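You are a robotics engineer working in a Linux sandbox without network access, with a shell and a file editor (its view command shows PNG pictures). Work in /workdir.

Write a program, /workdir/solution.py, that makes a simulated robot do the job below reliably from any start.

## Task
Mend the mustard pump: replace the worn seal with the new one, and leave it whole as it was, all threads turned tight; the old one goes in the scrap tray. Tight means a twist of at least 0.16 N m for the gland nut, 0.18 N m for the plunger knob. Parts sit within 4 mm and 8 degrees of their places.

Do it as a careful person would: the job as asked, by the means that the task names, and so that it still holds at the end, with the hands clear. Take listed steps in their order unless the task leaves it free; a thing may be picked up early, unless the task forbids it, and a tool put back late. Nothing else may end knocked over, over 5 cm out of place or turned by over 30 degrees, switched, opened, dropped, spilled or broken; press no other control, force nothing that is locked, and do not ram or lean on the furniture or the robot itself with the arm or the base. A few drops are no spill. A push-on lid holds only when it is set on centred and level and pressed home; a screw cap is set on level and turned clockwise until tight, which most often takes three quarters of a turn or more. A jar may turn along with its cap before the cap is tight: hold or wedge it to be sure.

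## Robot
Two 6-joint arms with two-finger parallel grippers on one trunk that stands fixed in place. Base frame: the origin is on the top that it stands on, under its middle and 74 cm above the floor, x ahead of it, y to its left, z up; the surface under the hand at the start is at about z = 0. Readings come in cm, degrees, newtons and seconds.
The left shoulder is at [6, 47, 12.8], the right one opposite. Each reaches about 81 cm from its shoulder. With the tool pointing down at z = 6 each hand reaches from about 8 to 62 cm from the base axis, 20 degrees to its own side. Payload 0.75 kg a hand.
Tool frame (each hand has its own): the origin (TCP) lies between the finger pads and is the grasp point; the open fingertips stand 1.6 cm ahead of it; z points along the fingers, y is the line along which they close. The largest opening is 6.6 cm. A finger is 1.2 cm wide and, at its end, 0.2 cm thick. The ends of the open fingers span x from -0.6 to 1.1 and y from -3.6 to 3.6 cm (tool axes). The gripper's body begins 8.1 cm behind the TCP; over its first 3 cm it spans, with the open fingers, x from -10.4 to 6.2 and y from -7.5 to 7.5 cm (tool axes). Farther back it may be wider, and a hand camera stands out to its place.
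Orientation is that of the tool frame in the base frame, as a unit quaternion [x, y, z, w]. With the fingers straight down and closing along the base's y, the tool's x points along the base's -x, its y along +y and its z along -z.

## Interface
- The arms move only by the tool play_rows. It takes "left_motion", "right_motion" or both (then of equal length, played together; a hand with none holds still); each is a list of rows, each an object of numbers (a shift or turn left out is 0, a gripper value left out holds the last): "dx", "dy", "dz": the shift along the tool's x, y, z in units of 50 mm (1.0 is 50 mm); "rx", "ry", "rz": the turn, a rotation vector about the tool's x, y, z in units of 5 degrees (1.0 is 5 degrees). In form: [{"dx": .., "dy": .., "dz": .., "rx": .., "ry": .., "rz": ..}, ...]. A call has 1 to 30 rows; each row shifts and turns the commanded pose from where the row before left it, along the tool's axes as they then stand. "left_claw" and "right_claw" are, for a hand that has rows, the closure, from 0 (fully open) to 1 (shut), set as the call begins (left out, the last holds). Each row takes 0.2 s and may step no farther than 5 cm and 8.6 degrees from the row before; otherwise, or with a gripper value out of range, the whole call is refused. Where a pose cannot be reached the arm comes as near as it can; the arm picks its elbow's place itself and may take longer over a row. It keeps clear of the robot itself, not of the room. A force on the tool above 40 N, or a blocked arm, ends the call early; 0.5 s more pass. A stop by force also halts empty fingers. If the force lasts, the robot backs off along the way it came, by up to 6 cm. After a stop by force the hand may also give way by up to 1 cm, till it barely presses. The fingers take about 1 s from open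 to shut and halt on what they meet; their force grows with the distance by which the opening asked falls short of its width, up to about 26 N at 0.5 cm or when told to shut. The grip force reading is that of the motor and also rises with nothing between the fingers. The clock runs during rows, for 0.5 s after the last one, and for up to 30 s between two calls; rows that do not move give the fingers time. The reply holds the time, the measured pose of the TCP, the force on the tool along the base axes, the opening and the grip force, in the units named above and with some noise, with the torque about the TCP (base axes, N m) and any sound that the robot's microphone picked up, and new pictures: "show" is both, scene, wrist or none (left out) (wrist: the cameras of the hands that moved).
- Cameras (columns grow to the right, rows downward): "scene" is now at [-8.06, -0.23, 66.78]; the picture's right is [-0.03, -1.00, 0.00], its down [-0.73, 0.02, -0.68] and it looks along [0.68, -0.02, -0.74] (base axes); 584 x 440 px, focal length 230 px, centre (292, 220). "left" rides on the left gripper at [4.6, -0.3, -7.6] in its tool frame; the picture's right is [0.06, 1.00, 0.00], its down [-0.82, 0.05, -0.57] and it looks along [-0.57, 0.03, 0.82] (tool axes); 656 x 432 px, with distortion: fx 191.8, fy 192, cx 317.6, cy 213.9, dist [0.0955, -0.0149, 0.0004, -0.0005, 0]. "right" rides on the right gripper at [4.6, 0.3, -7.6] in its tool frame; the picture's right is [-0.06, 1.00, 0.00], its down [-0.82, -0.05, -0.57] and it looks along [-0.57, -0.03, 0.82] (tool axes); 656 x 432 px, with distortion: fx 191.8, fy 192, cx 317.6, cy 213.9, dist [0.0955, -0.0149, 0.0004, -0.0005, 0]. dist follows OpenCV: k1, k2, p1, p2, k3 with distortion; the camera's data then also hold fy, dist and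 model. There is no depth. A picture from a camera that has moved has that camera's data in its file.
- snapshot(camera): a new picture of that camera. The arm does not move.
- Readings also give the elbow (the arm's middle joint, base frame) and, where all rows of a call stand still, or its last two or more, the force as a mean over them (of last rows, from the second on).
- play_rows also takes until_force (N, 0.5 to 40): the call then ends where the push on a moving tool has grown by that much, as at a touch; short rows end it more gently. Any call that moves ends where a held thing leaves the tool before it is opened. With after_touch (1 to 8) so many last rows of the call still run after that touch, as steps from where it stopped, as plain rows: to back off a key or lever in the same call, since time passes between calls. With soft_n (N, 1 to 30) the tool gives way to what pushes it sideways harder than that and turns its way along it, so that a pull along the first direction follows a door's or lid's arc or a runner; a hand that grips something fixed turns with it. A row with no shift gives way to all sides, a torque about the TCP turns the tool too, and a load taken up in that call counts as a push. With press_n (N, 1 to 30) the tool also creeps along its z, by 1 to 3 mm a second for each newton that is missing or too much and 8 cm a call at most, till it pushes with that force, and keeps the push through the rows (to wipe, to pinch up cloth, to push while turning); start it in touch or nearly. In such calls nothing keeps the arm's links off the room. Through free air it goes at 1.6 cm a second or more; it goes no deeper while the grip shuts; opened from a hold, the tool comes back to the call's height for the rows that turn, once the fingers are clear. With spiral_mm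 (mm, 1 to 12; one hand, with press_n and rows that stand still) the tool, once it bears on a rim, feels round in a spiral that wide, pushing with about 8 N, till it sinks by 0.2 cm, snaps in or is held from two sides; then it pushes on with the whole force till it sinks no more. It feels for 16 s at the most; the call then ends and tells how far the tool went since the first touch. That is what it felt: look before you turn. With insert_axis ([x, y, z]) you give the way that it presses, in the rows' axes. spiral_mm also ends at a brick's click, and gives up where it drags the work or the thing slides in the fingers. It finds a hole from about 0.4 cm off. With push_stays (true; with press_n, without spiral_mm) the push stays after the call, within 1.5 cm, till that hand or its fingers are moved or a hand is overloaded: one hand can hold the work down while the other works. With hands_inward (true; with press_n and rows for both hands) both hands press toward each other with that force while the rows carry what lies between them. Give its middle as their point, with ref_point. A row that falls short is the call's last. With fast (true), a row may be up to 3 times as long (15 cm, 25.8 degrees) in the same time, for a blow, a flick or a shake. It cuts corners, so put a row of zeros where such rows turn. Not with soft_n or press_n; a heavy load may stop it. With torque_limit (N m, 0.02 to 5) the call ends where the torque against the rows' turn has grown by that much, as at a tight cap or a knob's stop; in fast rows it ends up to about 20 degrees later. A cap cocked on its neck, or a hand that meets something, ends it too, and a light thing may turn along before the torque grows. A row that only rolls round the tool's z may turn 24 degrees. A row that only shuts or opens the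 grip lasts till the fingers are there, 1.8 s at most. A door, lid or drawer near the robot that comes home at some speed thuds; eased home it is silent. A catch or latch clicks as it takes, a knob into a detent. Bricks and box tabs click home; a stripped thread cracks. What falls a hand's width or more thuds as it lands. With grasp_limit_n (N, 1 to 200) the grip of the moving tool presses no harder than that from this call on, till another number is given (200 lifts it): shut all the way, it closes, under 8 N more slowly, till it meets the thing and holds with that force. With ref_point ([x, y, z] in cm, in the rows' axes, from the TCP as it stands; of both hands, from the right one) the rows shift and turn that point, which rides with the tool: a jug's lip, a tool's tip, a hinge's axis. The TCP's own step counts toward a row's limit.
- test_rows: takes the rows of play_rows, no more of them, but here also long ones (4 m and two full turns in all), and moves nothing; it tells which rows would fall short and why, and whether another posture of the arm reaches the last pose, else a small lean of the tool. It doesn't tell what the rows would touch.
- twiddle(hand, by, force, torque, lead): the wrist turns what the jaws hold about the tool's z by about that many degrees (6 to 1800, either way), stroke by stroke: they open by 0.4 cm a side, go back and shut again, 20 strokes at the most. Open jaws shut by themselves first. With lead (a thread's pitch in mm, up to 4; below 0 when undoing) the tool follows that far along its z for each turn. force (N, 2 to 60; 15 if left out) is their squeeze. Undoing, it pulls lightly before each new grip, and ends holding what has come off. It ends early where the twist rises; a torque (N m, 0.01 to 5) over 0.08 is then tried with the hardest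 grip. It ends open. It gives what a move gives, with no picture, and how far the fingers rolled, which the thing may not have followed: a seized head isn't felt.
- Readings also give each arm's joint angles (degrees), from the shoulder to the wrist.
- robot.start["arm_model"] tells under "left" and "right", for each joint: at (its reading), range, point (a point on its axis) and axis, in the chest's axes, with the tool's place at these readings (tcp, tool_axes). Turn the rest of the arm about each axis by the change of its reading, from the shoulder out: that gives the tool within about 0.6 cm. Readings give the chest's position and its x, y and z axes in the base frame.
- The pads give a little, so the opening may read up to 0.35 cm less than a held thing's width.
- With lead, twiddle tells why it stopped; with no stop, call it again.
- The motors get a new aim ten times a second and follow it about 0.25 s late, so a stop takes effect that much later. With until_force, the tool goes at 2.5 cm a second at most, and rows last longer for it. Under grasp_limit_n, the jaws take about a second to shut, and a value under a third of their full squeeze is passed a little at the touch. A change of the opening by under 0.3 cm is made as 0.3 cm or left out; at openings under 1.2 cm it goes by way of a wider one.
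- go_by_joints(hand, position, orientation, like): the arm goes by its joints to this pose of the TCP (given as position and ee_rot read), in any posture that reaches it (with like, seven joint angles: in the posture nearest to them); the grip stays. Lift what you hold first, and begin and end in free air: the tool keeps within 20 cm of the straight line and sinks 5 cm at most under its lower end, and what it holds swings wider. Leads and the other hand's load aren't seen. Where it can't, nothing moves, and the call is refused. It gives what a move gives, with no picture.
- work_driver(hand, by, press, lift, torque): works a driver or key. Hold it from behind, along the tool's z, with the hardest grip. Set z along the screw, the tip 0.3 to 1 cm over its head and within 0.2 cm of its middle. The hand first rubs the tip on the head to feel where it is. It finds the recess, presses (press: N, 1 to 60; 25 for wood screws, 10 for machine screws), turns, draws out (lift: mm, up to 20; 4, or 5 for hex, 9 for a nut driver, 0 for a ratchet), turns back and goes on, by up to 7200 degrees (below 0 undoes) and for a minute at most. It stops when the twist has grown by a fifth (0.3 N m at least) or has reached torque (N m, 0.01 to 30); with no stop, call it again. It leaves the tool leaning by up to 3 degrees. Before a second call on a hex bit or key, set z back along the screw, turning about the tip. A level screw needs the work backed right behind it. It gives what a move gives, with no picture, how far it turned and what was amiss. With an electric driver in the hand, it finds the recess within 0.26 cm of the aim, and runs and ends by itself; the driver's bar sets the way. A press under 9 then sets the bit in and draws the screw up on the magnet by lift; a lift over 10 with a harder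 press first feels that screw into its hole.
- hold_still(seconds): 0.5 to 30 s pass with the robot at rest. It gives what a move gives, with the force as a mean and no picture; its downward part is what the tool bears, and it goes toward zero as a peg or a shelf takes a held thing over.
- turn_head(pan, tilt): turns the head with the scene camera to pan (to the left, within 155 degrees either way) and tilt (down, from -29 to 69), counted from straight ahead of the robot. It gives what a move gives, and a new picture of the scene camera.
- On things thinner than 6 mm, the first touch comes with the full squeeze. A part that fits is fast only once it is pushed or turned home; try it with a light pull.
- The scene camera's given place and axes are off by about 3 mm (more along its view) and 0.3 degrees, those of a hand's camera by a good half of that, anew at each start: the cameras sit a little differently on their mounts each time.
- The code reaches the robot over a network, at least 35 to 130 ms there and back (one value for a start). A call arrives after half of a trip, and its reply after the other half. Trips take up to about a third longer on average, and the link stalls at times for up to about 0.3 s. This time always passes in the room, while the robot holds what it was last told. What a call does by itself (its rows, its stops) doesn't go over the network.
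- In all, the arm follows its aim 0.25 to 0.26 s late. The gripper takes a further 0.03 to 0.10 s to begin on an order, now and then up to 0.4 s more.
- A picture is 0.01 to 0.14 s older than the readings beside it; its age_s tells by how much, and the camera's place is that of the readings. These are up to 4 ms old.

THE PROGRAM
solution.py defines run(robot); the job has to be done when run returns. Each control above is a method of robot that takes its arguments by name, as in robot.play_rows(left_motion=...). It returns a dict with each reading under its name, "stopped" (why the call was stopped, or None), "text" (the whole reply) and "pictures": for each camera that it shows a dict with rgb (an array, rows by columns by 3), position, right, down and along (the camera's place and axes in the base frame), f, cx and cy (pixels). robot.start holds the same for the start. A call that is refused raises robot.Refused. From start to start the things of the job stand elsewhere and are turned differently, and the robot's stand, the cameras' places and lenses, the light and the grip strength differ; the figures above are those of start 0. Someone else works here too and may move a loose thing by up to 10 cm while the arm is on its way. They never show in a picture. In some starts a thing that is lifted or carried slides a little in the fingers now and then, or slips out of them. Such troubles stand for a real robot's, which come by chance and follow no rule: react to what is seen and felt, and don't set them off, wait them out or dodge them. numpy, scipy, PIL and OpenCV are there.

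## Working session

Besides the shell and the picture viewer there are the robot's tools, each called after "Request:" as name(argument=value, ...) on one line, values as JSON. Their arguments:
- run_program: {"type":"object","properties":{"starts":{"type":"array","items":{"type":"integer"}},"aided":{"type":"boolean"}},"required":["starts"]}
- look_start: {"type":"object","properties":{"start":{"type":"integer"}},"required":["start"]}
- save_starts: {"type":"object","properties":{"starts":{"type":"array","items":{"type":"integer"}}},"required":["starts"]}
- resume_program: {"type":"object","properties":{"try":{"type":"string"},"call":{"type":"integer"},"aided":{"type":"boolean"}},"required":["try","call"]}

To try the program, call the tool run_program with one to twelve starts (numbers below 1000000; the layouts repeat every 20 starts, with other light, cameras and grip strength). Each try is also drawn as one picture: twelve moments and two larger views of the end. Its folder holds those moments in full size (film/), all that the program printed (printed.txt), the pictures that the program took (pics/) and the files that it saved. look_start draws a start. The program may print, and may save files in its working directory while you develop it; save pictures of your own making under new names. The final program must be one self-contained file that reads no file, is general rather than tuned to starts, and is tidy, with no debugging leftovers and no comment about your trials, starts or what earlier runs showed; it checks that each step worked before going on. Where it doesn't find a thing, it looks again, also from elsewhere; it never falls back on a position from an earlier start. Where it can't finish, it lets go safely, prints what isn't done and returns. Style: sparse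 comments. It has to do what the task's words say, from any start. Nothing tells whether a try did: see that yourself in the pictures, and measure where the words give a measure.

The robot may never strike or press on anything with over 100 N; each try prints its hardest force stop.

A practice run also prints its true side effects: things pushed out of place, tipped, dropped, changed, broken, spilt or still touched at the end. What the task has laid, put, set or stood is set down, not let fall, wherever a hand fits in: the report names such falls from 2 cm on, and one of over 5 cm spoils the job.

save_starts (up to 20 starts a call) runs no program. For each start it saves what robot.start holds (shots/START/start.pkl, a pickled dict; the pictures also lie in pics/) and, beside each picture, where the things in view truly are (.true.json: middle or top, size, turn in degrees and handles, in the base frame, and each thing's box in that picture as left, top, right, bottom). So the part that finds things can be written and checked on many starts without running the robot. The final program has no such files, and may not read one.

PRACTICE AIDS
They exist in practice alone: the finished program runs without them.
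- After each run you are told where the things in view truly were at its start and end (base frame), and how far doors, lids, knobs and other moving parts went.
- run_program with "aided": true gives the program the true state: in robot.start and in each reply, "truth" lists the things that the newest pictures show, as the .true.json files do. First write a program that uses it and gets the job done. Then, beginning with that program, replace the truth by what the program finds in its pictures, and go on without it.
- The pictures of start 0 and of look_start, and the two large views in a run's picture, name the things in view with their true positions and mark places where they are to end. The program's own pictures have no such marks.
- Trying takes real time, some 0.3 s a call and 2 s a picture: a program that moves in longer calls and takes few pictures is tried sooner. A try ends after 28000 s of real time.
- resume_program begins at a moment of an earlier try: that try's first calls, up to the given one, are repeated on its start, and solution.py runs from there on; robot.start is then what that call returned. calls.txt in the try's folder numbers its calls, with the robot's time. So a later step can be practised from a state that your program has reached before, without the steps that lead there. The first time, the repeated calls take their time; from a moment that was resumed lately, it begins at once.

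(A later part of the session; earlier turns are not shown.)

```bash
cd /workdir && cat src/e_job.py
```

```text
ABOVE_ROD = ROD_TOP + 2.8
STROKE = 320
HARDEST = 200
LEANS = (0, 20, -25, 38, -52)  # leaning farther, the gripper's body would meet the table


def heading(degrees):
    return rot(degrees * UP)[:, 0]


def frame(jaws, lean):
    """Tool axes for fingers that close along jaws and lean about that line."""
    return rot(jaws * lean) @ np.stack([np.cross(UP, jaws), jaws, -UP], 1)


def tip_depth(R):
    return -(FINGER_EDGE[1:3] @ R.T)[:, 2].min()


class Job:
    def __init__(self, robot):
        self.robot, self.table = robot, Table()
        self.hands = [Hand(robot, 'left'), Hand(robot, 'right')]
        self.knob = Screwed('plunger knob', KNOB, 'yellow', 19.3, 20.05, .125, .18, -1, KNOB_TOP)
        self.spring = Part('spring', cylinder(1.08, 4., 'grey'), 'grey', 15.3)
        self.nut = Screwed('gland nut', cylinder(2.14, 3.8, 'dark'), 'black', 11.5, 12.7, .2, .16, 1, NUT_TOP)
        self.bush = Part('bush', cylinder(1.25, 1.2, 'white'), 'white', 13.7)
        self.worn = Part('worn seal', cylinder(1.35, 1., 'ochre'), 'ochre', 12.7)
        self.seal = Part('new seal', cylinder(1.35, 1., 'blue'), 'blue', 12.7)
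        self.seal.level = None
        self.parts = [self.worn, self.seal, self.bush, self.nut, self.spring, self.knob]
        self.worker, self.active = None, None

    # Getting about

    def other(self, hand):
        return self.hands[hand is self.hands[0]]

    def crowding(self, hand, q, points, ignore=None, floor=False):
        """A cost for how near these points of the hand come to things."""
        p, R = hand.pose(q)
        P = p + points @ R.T
        gaps = self.table.clearance(P, [part for part in self.parts if part not in (ignore, hand.load)])
        if floor:
            gaps = np.minimum(gaps, P[:, 2])
        return .5 * np.sqrt((np.maximum(0, 3 - gaps) ** 4).sum()) + 40 * max(0, -gaps.min())

    def travel(self, hand, end):
        """Goes to a posture by the way that keeps clearest of everything."""
        if end is None:
            raise Trouble(f'the {hand.side} hand does not reach there')
        if self.active is not hand:
            self.go_home()
            self.active = hand
        points, (p1, R1) = hand.outline(hand.width), hand.pose(end)

        def over(p, along, roll, z):
            for back in (0, 4, 8, 12):
                q = hand.posture(p * FLAT + z * UP + back * unit(hand.base - p * FLAT), along if z < 15 else -UP, roll)
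                if q is not None:
                    return q

        ways = [[]]
        for z in (9, 16, 24):
            first = [over(hand.p, hand.R[:, 2], hand.q[5], z)] if z > hand.p[2] + 1 else []
            last = [over(p1, R1[:, 2], end[5], z)] if z > p1[2] + 1 else []
            ways += [first + last] + [first, last] * bool(first and last)
        ways += [[over(p1, R1[:, 2], end[5], hand.p[2])], [over(hand.p, hand.R[:, 2], hand.q[5], p1[2])]]
        best = np.inf, None
        for way in ways:
            path = [hand.q]
            for q in way + [end]:
                if q is not None:
                    path += hand.line(path[-1], q)
            crowding = sum(self.crowding(hand, q, points, floor=True) for q in path[1:])
            if len(path) + 4 * crowding < best[0]:
                best = len(path) + 4 * crowding, path[1:]
            if not way and not crowding:
                break
        hand.follow(best[1])

    def home(self, hand):
        return hand.posture(hand.base + [20, 0, 33])

    def go_home(self):
        hand = self.active
        if hand:
            self.travel(hand, self.home(hand))
            self.active = None

    def over_pump(self, roll, z=ABOVE_ROD, aside=0.):
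        hand = self.worker
        q = hand.posture(self.table.pump + z * UP, roll=roll)
        if q is not None and aside:
            q = hand.posture(self.table.pump + z * UP - aside * hand.pose(q)[1][:, 0], roll=roll)
        self.travel(hand, q)

    def facing(self, hand, offset):
        """Posture at this offset from the pump, on the hand's own side, with its camera toward the pump."""
        offset = np.array(offset) * [1, hand.sign, 1]
        return hand.placed(self.table.pump + offset, frame(unit(np.cross(offset, UP)), 0))

    def choose(self, hand, part, options):
        """Cost and posture of the best of these options (cost, TCP, axes), given reach and room."""
        points, best = hand.outline(part.width + 1.6), (np.inf, None)
        for cost, p, R in sorted(options, key=lambda option: option[0]):
            if cost >= best[0]:
                break
            q = hand.placed(p, R)
            back = None if q is None else hand.placed(p - 7 * R[:, 2], R, q)
            if back is not None and max(abs(q[5]), abs(back[5])) < 166 and abs(q - back).max() < 40:
                change = np.linalg.norm(rotvec(R.T @ hand.R))
                cost += self.crowding(hand, q, points, part) + max(0, 35 - min(q[4], back[4])) / 4
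                cost += abs(q[5] - hand.q[5]) / 200 + min(change, 15) / 20
                if cost < best[0]:
                    best = cost, q
        return best

    # Looking

    def survey(self):
        self.go_home()
        for tilt in (58, 48, 68):
            view = View(self.robot.turn_head(pan=0, tilt=tilt)['pictures']['scene'])
            if self.table.find_pump(view) and self.table.tray.find(view):
                self.table.board.find(view)
                self.table.map(view)
                return view
        raise Trouble('the pump and the tray are not to be seen')

    def see_whole_pump(self, nut, slide=0.):
        fit = Fit(self.active.look(), [JAR, LID, nut, KNOB_TOP], self.table.pump, UP,
                  [0, LID_Z, self.nut.seat, self.knob.seat], 1, 5, np.array([0, 0, slide, slide]), 25)
        if np.sort(fit.share)[-2] < .5:
            raise Trouble('the pump is not where it was')
        return fit

    def calibrate(self, hand):
        table, fits = self.table, []
        hand.fix = np.zeros(12)
        for offset in ((-6, 22, 26), (-6, 21, 12)) + ((-12, 14, 20),) * (hand is not self.worker):
            self.travel(hand, self.facing(hand, offset))
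            fits.append(self.see_whole_pump(self.nut.shape))
        if hand is self.worker:
            for roll in (-120, 0, 120):
                self.over_pump(roll, 25)
                fits.append(self.see_whole_pump(NUT_TOP))
        foot = hand.calibrate(fits, table.pump)
        if hand is self.worker:
            table.pump = foot
            for fit in fits:
                fit.view.R, fit.view.t = hand.camera(fit.view.q, hand.fix)
            table.find_spout([fit.view for fit in fits])

    def prepare(self):
        for hand in self.hands:
            found = hand.find_mount(self.robot.start)
            hand.follow(hand.line(hand.q, self.home(hand), 4))
            if not found:
                hand.find_mount(hand.play(STILL, show='wrist'))

    def take_stock(self):
        self.spot_part(self.survey(), self.seal)
        self.worker = min(self.hands, key=lambda hand: np.linalg.norm(hand.base - self.table.pump))
        self.calibrate(self.other(self.worker))
        self.calibrate(self.worker)

    def see_pump(self, view, part=None):
        """Finds the pump's axis anew, and the height of a threaded part on it."""
        hand, table = self.worker, self.table
        shown = [p for p in (self.nut, self.knob) if p.level is not None]
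        blockers = [(p.shape, table.pump + p.level * UP, UP) for p in (self.spring,) if p.level is not None]
        if hand.load:
            centre, axis = hand.load_pose()
            blockers.append((hand.load.shape, centre - axis * hand.load.height / 2, axis))
        for search in (10, 25):
            fit = Fit(view, [LID] + [p.from_above for p in shown], table.pump, UP, [LID_Z] + [p.level for p in shown],
                      np.array([.5, .5, .08]), .25, [0] + [.3 * (p is part) for p in shown], search, blockers)
            if fit.share[0] > .55 and fit.share[-1] > .35:
                break
        if fit.share[0] < .4:
            raise Trouble('the pump is not where it was')
        table.pump = fit.at(fit.levels[-1] + 2) * FLAT
        if part in shown:
            if fit.share[-1] < .35:
                raise Trouble(f'the {part.name} is not seen on the pump')
            part.level = fit.levels[-1] + fit.foot[2]
        return fit

    def see_load(self, hand, view):
        """Finds how the part sits in the fingers, in which it may have slid or turned."""
        part, (centre, axis), best = hand.load, hand.load_pose(), .45
        for turn in (0, 12, -12, 24, -24, 40, -40):
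            c, a, share = part.fit(view, centre, rot(turn * hand.R[:, 1]) @ axis, shift=.3, tilt=4, search=14)
            c, a = hand.R.T @ (c - hand.p), hand.R.T @ a
            score = share - abs(turn) / 400
            if score > best and abs(c[1]) < .25:
                best, part.held = score, (c, unit(a * [1, 0, 1]))
            if best > .9:
                break
        return best

    def spot_part(self, view, part, within=200.):
        """Places where a picture shows something like the part, the nearest to its last place first."""
        table = self.table
        known = [p.points(p.centre, p.axis, .7) for p in self.parts if p is not part and p.level is None and p.centre is not None]
        mask, (jar, *rest) = view.mask(part.colour), table.pump_bodies()
        mask = mask & ~view.shadow(known + rest, 1)
        places = [p for p in patches(view, mask & ~view.shadow([jar], 1), part.shape, part.height / 2) if sample(table.tall, p) > -1]
        places += [p for p in patches(view, mask, part.shape, LID_Z + part.height / 2) if table.floor(p) == LID_Z]
        if part.centre is not None:
            places.sort(key=lambda p: np.linalg.norm((p - part.centre) * FLAT))
            places = [p for p in places if np.linalg.norm((p - part.centre) * FLAT) < within]
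        elif places:
            part.centre = places[0]
        return places

    def examine(self, view, part):
        """Finds the pose of a loose part in a close picture."""
        for p in [part.centre] + self.spot_part(view, part, 14)[:2]:
            if part.locate(view, p, self.table.floor(p) if p[2] > 8 else self.table.floor(p) % LID_Z):
                return True
        return False

    def viewpoints(self):
        yield self.survey()
        for hand in (self.worker, self.other(self.worker)):
            for offset in ((-6, 22, 26), (11, 13, 22), (-13, 8, 22), (0, 40, 24)):
                q = self.facing(hand, offset)
                if q is not None:
                    self.travel(hand, q)
                    yield hand.look()
        self.go_home()
        for pan in (40, -40):
            yield View(self.robot.turn_head(pan=pan, tilt=55)['pictures']['scene'])

    # Picking up and setting down

    def grasp(self, hand, part):
        """The best posture for taking a loose part, and its cost; one that is not upright is taken so that it can be stood up."""
        floor, options = part.centre[2] - part.rise(part.axis), []
        across = np.cross(UP, part.axis)
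        for jaws in [unit(across), -unit(across)] if across.any() else [heading(turn) for turn in range(0, 360, 20)]:
            for lean in LEANS:
                R = frame(jaws, lean)
                slant = part.slant(R.T @ part.axis)
                p = part.centre - R @ [.3, 0, part.hold - part.height / 2]
                p[2] = max(p[2], floor + .2 + tip_depth(R))
                beyond = abs(slant - np.clip(slant, min(LEANS), max(LEANS)))
                options.append((8 * (abs(slant) > 7) + .4 * beyond + abs(lean) / 30, p, R))
        return self.choose(hand, part, options)

    def hover(self, user, part):
        """Brings the best placed hand over the part and looks at it; the posture for taking it, or None."""
        for n in range(5):
            plans = [(cost + 8 * (hand is not user), hand, q) for hand in self.hands for cost, q in [self.grasp(hand, part)]]
            cost, hand, q = min(plans, key=lambda plan: plan[0])
            if cost > 250:
                return None
            p, R = hand.pose(q)
            over = p - R[:, 2] * (2 * part.rise(part.axis) + 3)
            if n and np.linalg.norm(hand.p - over) < 2.5 and np.linalg.norm(rotvec(R.T @ hand.R)) < 15:
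                return q
            self.travel(hand, hand.placed(over, R, q))
            if abs(hand.width - part.width - 1.6) > .3:
                hand.open(part.width + 1.6)
            if not self.examine(hand.look(), part):
                return None

    def find(self, user, part):
        """Like hover, but looks about if the part is not in its last place."""
        last = part.centre
        q = None if last is None else self.hover(user, part)
        if q is not None:
            return q
        tried = []
        for view in self.viewpoints():
            part.centre = last
            for place in self.spot_part(view, part)[:3]:
                if sum(np.linalg.norm(place - p) < 2 for p in tried) < 2:
                    tried.append(place)
                    part.centre, part.axis = place, UP
                    q = self.hover(user, part)
                    if q is not None:
                        return q
        part.centre = last
        if last is not None and np.linalg.norm((last - self.table.pump) * FLAT) < 6:
            part.level = part.free
        raise Trouble(f'the {part.name} is not to be found')

    def close_on(self, hand, part, centre, axis, force):
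        hand.shut(force)
        if abs(hand.width - part.width) > .35:
            width = hand.width
            hand.open(part.width + 1.6)
            raise Trouble(f'the fingers closed to {width} cm, which is not the {part.name}')
        hand.load, hand.grip = part, hand.width
        part.held = hand.R.T @ (centre - hand.p) * [1, 0, 1], unit(hand.R.T @ axis * [1, 0, 1])

    def pick(self, user, part):
        q = self.find(user, part)
        hand = self.active
        p, R = hand.pose(q)
        hand.move(p - R[:, 2] * (2 * part.rise(part.axis) + .3), R)
        hand.settle(p, .15)
        self.close_on(hand, part, part.centre, part.axis, part.force)
        hand.move(hand.p + 4 * UP, step=1.5)
        return hand

    def free_spots(self, part, users):
        """Costs and places of bare table that all these hands reach."""
        table, P = self.table, GROUND[::3, ::3].reshape(-1, 3)
        from_pump = np.linalg.norm(P - table.pump, axis=1)
        cost = 4 * np.maximum(0, 5 - sample(table.bare, P)) ** 2 + .3 * np.maximum(0, 13 - sample(table.tall, P)) ** 2
        cost += np.maximum(0, 16 - from_pump) ** 2 * .4 + .15 * from_pump
        for user in users:
            out = np.linalg.norm(P - user.base, axis=1)
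            cost += np.maximum(0, abs(out - 38) - 12) ** 2 * .15 + 100 * (out > 57)
        for p in self.parts:
            if p is not part and p.level is None and p.centre is not None:
                cost += 2 * np.maximum(0, 9 - np.linalg.norm(P - p.centre * FLAT, axis=1)) ** 2
        return [(cost[i], P[i]) for i in np.argsort(cost)[:40:2]]

    def touch_down(self, part, spot, R):
        """Place of the TCP at which the held part, or else a fingertip, meets the spot."""
        centre, axis = R @ part.held[0], R @ part.held[1]
        return spot - centre * FLAT + max(part.rise(axis) - centre[2], tip_depth(R)) * UP

    def stance(self, hand, spots):
        """The best posture for setting the held part on one of these spots: upright, or else a quarter turn nearer to that."""
        part, options = hand.load, []
        slant = part.slant(part.held[1])
        for quarters in range(-2, 3):
            ideal = slant - 90 * quarters
            for lean in {0, np.clip(ideal, min(LEANS), max(LEANS)), np.clip(ideal, -25, 20)}:
                off = (lean - ideal) / (6 if quarters or part.height > 3 else 14)
                for turn in range(0, 360, 30) if abs(off) < 3 else ():
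                    R = frame(heading(turn), lean)
                    options += [(cost + 15 * abs(quarters) + off ** 2 + abs(lean) / 15, self.touch_down(part, spot, R), R)
                                for cost, spot in spots]
        return self.choose(hand, part, options)[1]

    def set_down(self, hand, spots):
        part = hand.load
        for _ in range(3):
            q, slant = self.stance(hand, spots), part.slant(part.held[1])
            if q is None:
                raise Trouble(f'no place for the {part.name}')
            p, R = hand.pose(q)
            spot = min((s for _, s in spots), key=lambda s: np.linalg.norm(self.touch_down(part, s, R) - p))
            self.travel(hand, hand.placed(p + 4 * UP, R, q))
            view = hand.look()
            self.see_load(hand, view)
            if abs(part.slant(part.held[1]) - slant) < 7:
                break
        p = self.touch_down(part, spot, R)
        hand.settle(p + .7 * UP, .4)
        hand.move(p - .3 * UP, step=.4, touching=True)
        hand.relax()
        part.centre, axis = hand.load_pose()
        part.axis = unit(axis * FLAT) if abs(axis[2]) < .4 else UP * np.sign(axis[2])
        hand.open(part.width + 1.6)
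        hand.move(hand.p - R[:, 2] * (2 * part.rise(part.axis) + 3), step=1.5)
        view = hand.look()
        if not self.examine(view, part):
            raise Trouble(f'the {part.name} is not where it was set down')
        return view

    def put_aside(self, hand, *users):
        self.set_down(hand, self.free_spots(hand.load, (hand,) + users))

    def fetch(self, user, part, upright=True):
        """Ends with the part in this hand."""
        for _ in range(7):
            hand = self.pick(user, part)
            if hand is user and (abs(part.slant(part.held[1])) < 8 or not upright):
                return
            self.put_aside(hand, user)
        raise Trouble(f'could not take up the {part.name}')

    # At the pump

    def on_axis(self, hand):
        return np.linalg.norm((hand.p - self.table.pump) * FLAT) < 1.5

    def take_hold(self, part, roll, force):
        hand, clear = self.worker, part.level + part.height + 2.2
        if not self.on_axis(hand):
            self.over_pump(roll, max(ABOVE_ROD, clear + .5))
        if not 1 < hand.width - part.width < 2:
            hand.open(part.width + 1.5)
        if abs(hand.q[5] - roll) > 5:
            hand.spin(roll)
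        self.see_pump(hand.look(), part)
        if hand.p[2] > clear + 2:
            hand.move(self.table.pump + clear * UP)
            self.see_pump(hand.look(), part)
        hand.settle(self.table.pump + (part.level + part.hold) * UP, .12)
        self.close_on(hand, part, self.table.pump + (part.level + part.height / 2) * UP, UP, force)

    def stroke(self, part, way, force, **options):
        """Takes hold of the part and turns it along its thread, clockwise for way = 1."""
        hand, turn = self.worker, way * STROKE / 14
        self.take_hold(part, way * STROKE / 2 * hand.sign, force)
        hand.relax(.3)
        return hand.play([[0, 0, part.pitch * turn / 360, 0, 0, turn]] * 14, **options)

    def unscrew(self, part):
        hand, lead = self.worker, part.pitch * STROKE / 360
        due = (part.free - part.level) / lead + .5
        for n in range(1, 14):
            self.stroke(part, -1, HARDEST)
            if n > due and part.level > part.free - 1.2 * part.pitch:
                p = hand.p
                hand.move(p + 1.3 * UP, step=.4, touching=True)
                if hand.p[2] > p[2] + .7:
                    return
                hand.move(p, touching=True)
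            part.level = min(part.level + lead, part.free)
            hand.open(part.width + 1.4)
        raise Trouble(f'the {part.name} does not come loose')

    def take_off(self, part):
        hand = self.worker
        if part.pitch:
            self.unscrew(part)
        else:
            self.take_hold(part, 0., part.force)
        part.level = None
        top = self.table.pump + (ROD_TOP + part.hold + 1.2) * UP
        hand.move(top, step=.8)
        if hand.p[2] < top[2] - .4:
            hand.settle(top, .3)

    def put_on(self, part):
        """Lowers the held part over the rod as far as it goes without turning."""
        hand, table = self.worker, self.table
        self.over_pump(STROKE / 2 * hand.sign, ROD_TOP + part.hold + 1.5, aside=4.5)
        view = hand.look()
        self.see_load(hand, view)
        self.see_pump(view)
        centre, axis = part.held
        if abs(part.slant(axis)) > 9:
            raise Trouble(f'the {part.name} has turned in the fingers')
        foot = centre + axis * np.sign(axis[2]) * part.height / 2

        def at(level):
            return table.pump + level * UP - hand.R @ foot

        hand.move(at(ROD_TOP + 1.2))
        hand.settle(at(ROD_TOP + .5), .07)
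        for level in np.linspace(ROD_TOP + .5, part.free - .3, int((ROD_TOP - part.free) / 1.5) + 2)[1:]:
            for wiggle in (.12, .25, .4, None):
                hand.move(at(level), step=.5, touching=True)
                if hand.p[2] < at(max(level + .6, part.free + .3))[2]:
                    break
                if wiggle is None:
                    raise Trouble(f'the {part.name} does not go over the rod')
                down = at(level) * FLAT + (hand.p[2] - .7) * UP
                hand.follow([hand.reach(down + wiggle * heading(turn)) for turn in range(0, 400, 30)], True)
        part.level = part.free
        hand.relax()

    def tighten(self, part):
        """Turns on in small steps with the hardest grip; True if the twist, less friction, was enough."""
        hand, twists, snug = self.worker, [], None
        self.take_hold(part, 100 * hand.sign, HARDEST)
        hand.relax(.5)
        for _ in range(30):
            hand.play([[0, 0, 0, 0, 0, 3]] + [STILL[0]] * 2)
            twists.append(hand.twist)
            if snug is None and hand.twist > .15:
                snug = hand.q[5]
            if hand.twist > part.tight + .18 or snug is not None and abs(hand.q[5] - snug) > 26:
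                break
        hand.open(part.width + 1.4)
        return max(twists) > part.tight + .12

    def screw_on(self, part):
        hand = self.worker
        for _ in range(11):
            snug = self.stroke(part, 1, 12, torque_limit=.12)['stopped'] or hand.twist > .14
            part.level = max(part.level - part.pitch * STROKE / 360, part.seat)
            hand.open(part.width + 1.4)
            if snug and self.tighten(part):
                self.see_pump(hand.look(), part)
                if part.level < part.seat + .3:
                    return
                break
        if part.level > part.seat + .3:
            self.take_off(part)
        raise Trouble(f'the {part.name} does not go tight on its seat')

    # The steps of the job; each can be begun again after recover

    def remove(self, part):
        if part.level is not None:
            self.take_off(part)
        else:
            self.find(self.worker, part)
            if part.centre[2] > LID_Z:
                self.pick(self.worker, part)
        if self.active.load and part is not self.worn:
            self.put_aside(self.active)

    def scrap(self, part):
        tray = self.table.tray
        hand = min(self.hands, key=lambda h: np.linalg.norm(h.base - tray.middle))
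        if part.level is not None:
            self.take_off(part)
        if self.other(hand).load:
            self.put_aside(self.other(hand), hand)
        if not hand.load:
            self.fetch(hand, part, upright=False)
        view = self.set_down(hand, [(0, tray.middle + .4 * UP)])
        if not self.table.shows_tray(view, part.centre):
            raise Trouble(f'the {part.name} is not in the tray')

    def install(self, part):
        hand = self.worker
        if part.level is None:
            self.fetch(hand, part)
            self.put_on(part)
        elif not part.pitch:
            self.take_hold(part, 0., part.force)
        hand.open(part.width + 1.4)
        if part.pitch:
            self.screw_on(part)
        hand.move(self.table.pump + (ABOVE_ROD + 1) * UP, step=1.5)

    def recover(self):
        """Backs off, takes a new look at the table and sets down what is still held."""
        hand = self.active
        if hand:
            part, hand.grip = hand.load, None
            hand.play([STILL[0]] * 4)
            on_rod = hand is self.worker and self.on_axis(hand) and hand.p[2] < ROD_TOP + 2.6
            if part and on_rod and (part.level is not None or .5 < hand.width < part.width - .6):
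                part.level = part.level or part.free
                hand.open(part.width + 1.4)
            elif part and hand.width < .5:
                part.centre, part.axis = None if part.level else hand.p * FLAT, UP
                hand.open(part.width + 1.4)
            hand.grip = hand.load and hand.width
            rise = ABOVE_ROD + 1 - hand.p[2] if on_rod else min(4, 20 - hand.p[2])
            if rise > 0:
                hand.move(hand.p + rise * UP, hand.R, step=1)
        self.survey()
        if hand and hand.load:
            self.put_aside(hand)

    def attempt(self, step, *parts):
        for tries_left in range(6, -1, -1):
            try:
                if tries_left < 6:
                    self.recover()
                return step(*parts)
            except (Trouble, self.robot.Refused) as trouble:
                if not tries_left:
                    raise
                print(f'Trying again: {trouble}')
```

```bash
cd /workdir && for f in mk.sh dbg.py trace.py y1.py y4.py off.py mont.py; do echo "=== $f"; cat dev/$f; done; cat /tmp/v4.py; ls; ls runs 2>/dev/null | head -50
```

```text
=== mk.sh
#!/bin/bash
cd /workdir; cat src/[a-z]_*.py dev/dbg.py "$@" > solution.py
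=== dbg.py
import pickle as _pk, time as _time
np.set_printoptions(precision=2, suppress=True, linewidth=170)
_F = open('dbg.txt', 'w', buffering=1)
LOG = []
VIEWS = []
def dbg(*a): _F.write(' '.join(str(x) for x in a) + '\n')
_STD = ('time_s', 'left_', 'right_', 'chest', 'head', 'left joints', 'right joints', 'stops so far')
def extra(r): return ' | '.join(l for l in r['text'].split('\n') if not l.startswith(_STD))
class Spy:
    def __init__(s, robot): s.r = robot; s.start = robot.start; s.Refused = robot.Refused; LOG.append(robot.start)
    def __getattr__(s, k):
        f = getattr(s.r, k)
        def g(**kw):
            r = f(**kw); LOG.append(r)
            e = extra(r)
            if r['stopped'] or (e and k != 'snapshot' and not kw.get('show')): dbg('   !', len(LOG) - 1, k, r['stopped'], e[:300])
            return r
        return g
def truth(name):
    for r in LOG[::-1]:
        for t in r.get('truth', []):
            if 'centre' in t and name in t['name']: return t
def say(H, text='', *names):
    r = H.reply
    dbg(len(LOG) - 1, H.side[0], 't', r['time_s'], text, 'p', H.p, 'tilt', np.degrees(H.R[:2, 2]), 'roll %.0f' % H.q[5], 'w', H.width, r[H.side + "_grasp_force"], 'F', r[H.side + '_force'], 'Tz', r[H.side + '_torque'][2])
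    for t in r.get('truth', []):
        if 'centre' in t and any(n in t['name'] for n in names): dbg('        ', t['name'], t['centre'], 'yaw', t['yaw'], 'tilt', t['tilt'], t['foot_top_z'])
def draw(view, fits, box=None, s=3):
    im = cv2.resize(view.rgb.astype(np.uint8)[..., ::-1], None, fx=s, fy=s, interpolation=cv2.INTER_CUBIC)
    cs, _ = cv2.findContours(cv2.resize(view.free.astype(np.uint8), None, fx=s, fy=s, interpolation=0), cv2.RETR_LIST, cv2.CHAIN_APPROX_NONE); cv2.drawContours(im, cs, -1, (255, 0, 255), 1)
    for f in fits:
        if f is None or not hasattr(f, 'uv'): continue
        for (u, v), ok in zip(f.uv, f.good): cv2.circle(im, (int((u + .5) * s), int((v + .5) * s)), 1, (0, 255, 0) if ok else (0, 0, 255), -1)
    if box: im = im[int(box[1] * s):int(box[3] * s), int(box[0] * s):int(box[2] * s)]
    return im
def tile(ims, cols, out='/tmp/m.png'):
    h = max(i.shape[0] for i in ims); w = max(i.shape[1] for i in ims)
    ims = [cv2.copyMakeBorder(i, 0, h - i.shape[0], 0, w - i.shape[1], 0) for i in ims]
    while len(ims) % cols: ims.append(ims[0] * 0)
    cv2.imwrite(out, np.vstack([np.hstack(ims[i:i + cols]) for i in range(0, len(ims), cols)]))
_look = Hand.look
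def _look2(s):
    v = _look(s); v.n = len(LOG) - 1
    VIEWS.append(dict(n=v.n, side=s.side, R=v.R, t=v.t, p=s.p, tR=s.R, q=s.q, w=s.width)); return v
Hand.look = _look2
def dump(**kw): _pk.dump(dict(log=LOG, views=VIEWS, **kw), open('log.pkl', 'wb'))
=== trace.py
def _short(a):
    if isinstance(a, Part): return a.name
    if isinstance(a, Hand): return a.side
    if isinstance(a, View): return 'view%s' % getattr(a, 'n', '')
    if isinstance(a, Fit): return 'Fit(%s tilt %s lv %s share %s)' % (a.foot, np.degrees(a.axis[:2]), a.levels, a.share)
    if isinstance(a, list) and len(a) > 5: return '[%d]' % len(a)
    if isinstance(a, (tuple, list)): return '(' + ', '.join(_short(x) for x in a) + ')'
    if isinstance(a, dict): return 'reply'
    if isinstance(a, float): return '%.2f' % a
    return str(a)
_depth = [0]
JOB = []
def _tr(name):
    t = truth(name.split()[0] if name != 'plunger knob' else 'knob') if name != 'spring' else truth('spring')
    return '' if not t else ' T%s/%s/%s' % (t['centre'], t['tilt'], t['yaw'])
def trace(cls, name, enter=False, hand=True):
    f = getattr(cls, name)
    def g(s, *a, **k):
        if enter: dbg(' ' * _depth[0] + '> %s %s' % (name, _short(a)))
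        _depth[0] += 1
        try: r = f(s, *a, **k)
        except Trouble as e:
            _depth[0] -= 1; dbg(' ' * _depth[0] + '!! %s: %s' % (name, e)); raise
        _depth[0] -= 1
        if not enter:
            H = s if isinstance(s, Hand) else (s.active or s.hands[0]) if isinstance(s, Job) else None
            parts = [x for x in a if isinstance(x, Part)] or ([H.load] if H and H.load else [])
            ex = ''
            for p in parts:
                ex += ' [%s]' % ('held %s %s' % (p.held[0], '%.0f' % p.slant(p.held[1])) if H and H.load is p else 'lv %.2f' % p.level if p.level is not None else 'at %s %s' % (p.centre, p.axis)) + _tr(p.name)
            if H and hand: ex += ' p %s r %.0f w %s Fz %s Tz %s' % (H.p, H.q[5], H.width, H.reply[H.side + '_force'][2], H.reply[H.side + '_torque'][2])
            dbg(' ' * _depth[0] + '%d t%.0f %s%s -> %s%s' % (len(LOG) - 1, LOG[-1]['time_s'], name, _short([x for x in a if not isinstance(x, (Part, Hand))]), _short(r) if r is not None else '', ex))
        return r
    setattr(cls, name, g)
for _n in ('survey', 'calibrate', 'pick', 'find', 'set_down', 'fetch', 'take_off', 'remove', 'scrap', 'put_on', 'install', 'screw_on', 'recover'): trace(Job, _n, True)
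for _n in ('see_pump', 'see_load', 'examine', 'stance', 'hover', 'tighten'): trace(Job, _n, hand=False)
for _n in ('stroke', 'close_on'): trace(Job, _n)
trace(Hand, 'open')
_cal = Hand.calibrate
def _cal2(s, fits, foot):
    try: r = _cal(s, fits, foot); return r
    finally: dbg('  cal', s.side, s.fix, 'misfit %.3f' % s.misfit, [f.share for f in fits])
Hand.calibrate = _cal2
_move = Hand.move
def _move2(s, p, *a, **k):
    _move(s, p, *a, **k)
    if k.get('touching'): dbg(' ' * _depth[0] + '%d touch to %s err %s Fz %s' % (len(LOG) - 1, p, s.p - p, s.reply[s.side + '_force'][2]))
Hand.move = _move2
def state(job):
    out = dict(table=job.table, worker=job.worker and job.worker.side, active=job.active and job.active.side, n=len(LOG) - 1,
               parts=[{k: v for k, v in p.__dict__.items() if k in ('level', 'centre', 'axis', 'held')} for p in job.parts],
               hands=[{k: (v.name if k == 'load' and v else v) for k, v in h.__dict__.items() if k not in ('robot', 'reply')} for h in job.hands])
    out['table'] = {k: (v.__dict__ if isinstance(v, Plate) else v) for k, v in job.table.__dict__.items()}
    return out
def checkpoint(job, name): _pk.dump(state(job), open('cp_%s.pkl' % name.replace(' ', '_'), 'wb')); dbg('== checkpoint', name, 'call', len(LOG) - 1)
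def restore(robot, path):
    d = _pk.load(open(path, 'rb'))
    class Rb: start = _pk.load(open('/workdir/shots/0/start.pkl', 'rb'))
    job = Job(Rb); job.robot = robot; T = d['table']
    if 'tray_axes' in T: T['tray'] = dict(middle=T['tray'], axes=T.pop('tray_axes'))
    for k, v in T.items():
        if isinstance(v, dict): getattr(job.table, k).__dict__.update(v)
        else: setattr(job.table, k, v)
    for p, s in zip(job.parts, d['parts']): p.__dict__.update({k: s[k] for k in ('level', 'centre', 'axis', 'held')})
    for h, s in zip(job.hands, d['hands']):
        h.__dict__.update(s); h.along = s.get('along', -UP); h.robot = robot; h.take(robot.start)
        h.load = next((p for p in job.parts if p.name == s['load']), None)
    job.worker, job.active = (next((h for h in job.hands if h.side == d[k]), None) for k in ('worker', 'active'))
    return job
=== y1.py
def run(robot):
    robot = Spy(robot); job = Job(robot)
    try:
        job.prepare(); dbg('pump', job.table.pump, job.table.spout, 'seal', job.seal.centre)
        steps = [(job.remove, p) for p in (job.knob, job.spring, job.nut, job.bush, job.worn)] + [(job.scrap, job.worn)]
        steps += [(job.install, p) for p in (job.seal, job.bush, job.nut, job.spring, job.knob)]
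        for step, p in steps:
            checkpoint(job, '%d' % steps.index((step, p)))
            step(p)
        job.go_home()
    except Trouble as e: print(e)
    finally: dump()
=== y4.py
def _loc(self, view, p, floor):
    t = truth('knob' if 'knob' in self.name else self.name.split()[0])
    self.centre = np.array(t['centre']) + OFF
    return True
Part.locate = _loc
OFF = np.array([-.5, -.35, 0])
def run(robot):
    global LEANS
    robot = Spy(robot); job = restore(robot, '/workdir/runs/023_start22/cp_4.pkl'); H = job.worker
    all_leans = LEANS; grasp, stance = Job.grasp, Job.stance
    def forced_pick(part, lean):
        global LEANS
        LEANS = (lean,)
        try: return job.pick(H, part)
        finally: LEANS = all_leans
    def forced_down(part, lean):
        part.slant = lambda axis: lean
        try: job.put_aside(H)
        finally: del part.slant
    def shots(part):
        for turn, z, lean in ((0, 4, 0), (70, 4, 0), (130, 5, 0), (200, 9, 0)):
            p = part.centre * FLAT + (2 * part.rise(part.axis) + z) * UP
            q = H.placed(p, frame(heading(turn), 0))
            if q is None: continue
            job.travel(H, q); H.look(); dbg('SHOT', len(LOG) - 1, part.name, part.axis, _tr(part.name))
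    try:
        for part, seq in ((job.spring, ((-52, 38),)), (job.bush, ((38, -52),)), (job.nut, ((-52, 38), (-52, 38))), (job.knob, ((-52, 38),))):
            for a, b in seq:
                if abs(part.axis[2]) < .5:
                    part.slant = lambda axis: abs(Part.slant(part, -axis) - 38) - 52
                    try: forced_pick(part, a)
                    finally: del part.slant
                else: forced_pick(part, a)
                forced_down(part, b); shots(part)
        checkpoint(job, 'lying')
        job.survey()
        for part in (job.spring, job.bush, job.knob):
            job.fetch(H, part); job.put_aside(H)
    except Trouble as e: print(e)
    finally: dump()
=== off.py
# offline use: from off import *
import os, sys, pickle, glob
os.chdir('/tmp')
for _f in sorted(glob.glob('/workdir/src/[a-z]_*.py')) + ['/workdir/dev/dbg.py']: exec(compile(open(_f).read(), _f, 'exec'))
class Run:
    def __init__(s, name):
        d = pickle.load(open(glob.glob(f'/workdir/runs/{name}*/log.pkl')[0], 'rb')); s.d = d; s.log = d['log']; s.meta = {m['n']: m for m in d['views']}
    def view(s, n):
        m = s.meta[n]; v = View(s.log[n]['pictures'][m['side']], m['R'], m['t']); v.q = m['q']; v.p, v.tR, v.width, v.n = m['p'], m['tR'], m['w'], n
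        v.free = ~v.shadow([m["p"] + ((FINGER_HULL + [0, m["w"] / 2, 0]) * [1, side, 1]) @ m["tR"].T for side in (-1, 1)], 3)
        return v
    def truth(s, n, name):
        for r in s.log[n::-1]:
            for t in r.get('truth', []):
                if 'centre' in t and name in t['name']: return t
def label(im, t):
    im = im.copy(); cv2.putText(im, str(t), (3, 16), 0, 0.55, (0, 0, 0), 3); cv2.putText(im, str(t), (3, 16), 0, 0.55, (0, 255, 0), 1); return im
=== mont.py
import sys, cv2, numpy as np
# mont.py out cols scale [x0,y0,x1,y1|all] files...
out,cols,sc,crop=sys.argv[1],int(sys.argv[2]),float(sys.argv[3]),sys.argv[4]
ims=[]
for f in sys.argv[5:]:
    a=cv2.imread(f)
    if crop!='all':
        x0,y0,x1,y1=map(int,crop.split(',')); a=a[y0:y1,x0:x1]
    a=cv2.resize(a,None,fx=sc,fy=sc,interpolation=cv2.INTER_CUBIC if sc>1 else cv2.INTER_AREA)
    t=f.split('/'); t=(t[1][:14]+' ' if len(t)>2 else '')+t[-1][:-4]
    cv2.putText(a,t,(3,14),0,0.45,(0,0,0),3);cv2.putText(a,t,(3,14),0,0.45,(0,255,0),1)
    ims.append(a)
h=max(i.shape[0] for i in ims);w=max(i.shape[1] for i in ims)
ims=[cv2.copyMakeBorder(i,0,h-i.shape[0],0,w-i.shape[1],0) for i in ims]
while len(ims)%cols: ims.append(ims[0]*0)
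cv2.imwrite(out,np.vstack([np.hstack(ims[i:i+cols]) for i in range(0,len(ims),cols)]))
import sys; sys.path.insert(0,'/workdir/dev')
from off import *
r=Run(sys.argv[1])
ims=[]
for n in sorted(r.meta):
    v=r.view(n); ims.append(label(cv2.resize(v.rgb.astype(np.uint8)[80:270,220:420,::-1],None,fx=1.1,fy=1.1,interpolation=cv2.INTER_CUBIC),n))
tile(ims,8)
dev
pics
runs
shots
solution.py
src
start0
002_start0
003_start0
004_start0
004_start8
005_start0
006_start0
007_start0
008_start0
008_start11
008_start8
009_start0
010_start0
011_start0
012_start0
013_start3
014_start11
014_start2
014_start3
014_start8
015_start3
016_start3
017_start3
018_start3
019_start3
020_start3
021_start20
021_start21
021_start22
021_start23
021_start24
021_start25
021_start26
021_start27
021_start28
021_start29
022_start22
023_start22
024_start22
025_start23
026_start22
027_start22
```

```bash
cd /workdir && python /tmp/v4.py 027 && cp /tmp/m.png /tmp/m27.png && python /tmp/v4.py 026 && cp /tmp/m.png /tmp/m26.png && python /tmp/v4.py 023 && cp /tmp/m.png /tmp/m23.png; cat runs/027_start22/printed.txt | head -30; ls runs/027_start22
```

```text
the fingers closed to 0.03 cm, which is not the spring
calls.txt
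cp_lying.pkl
dbg.txt
film
film.png
log.pkl
pics
printed.txt
solution.py
```

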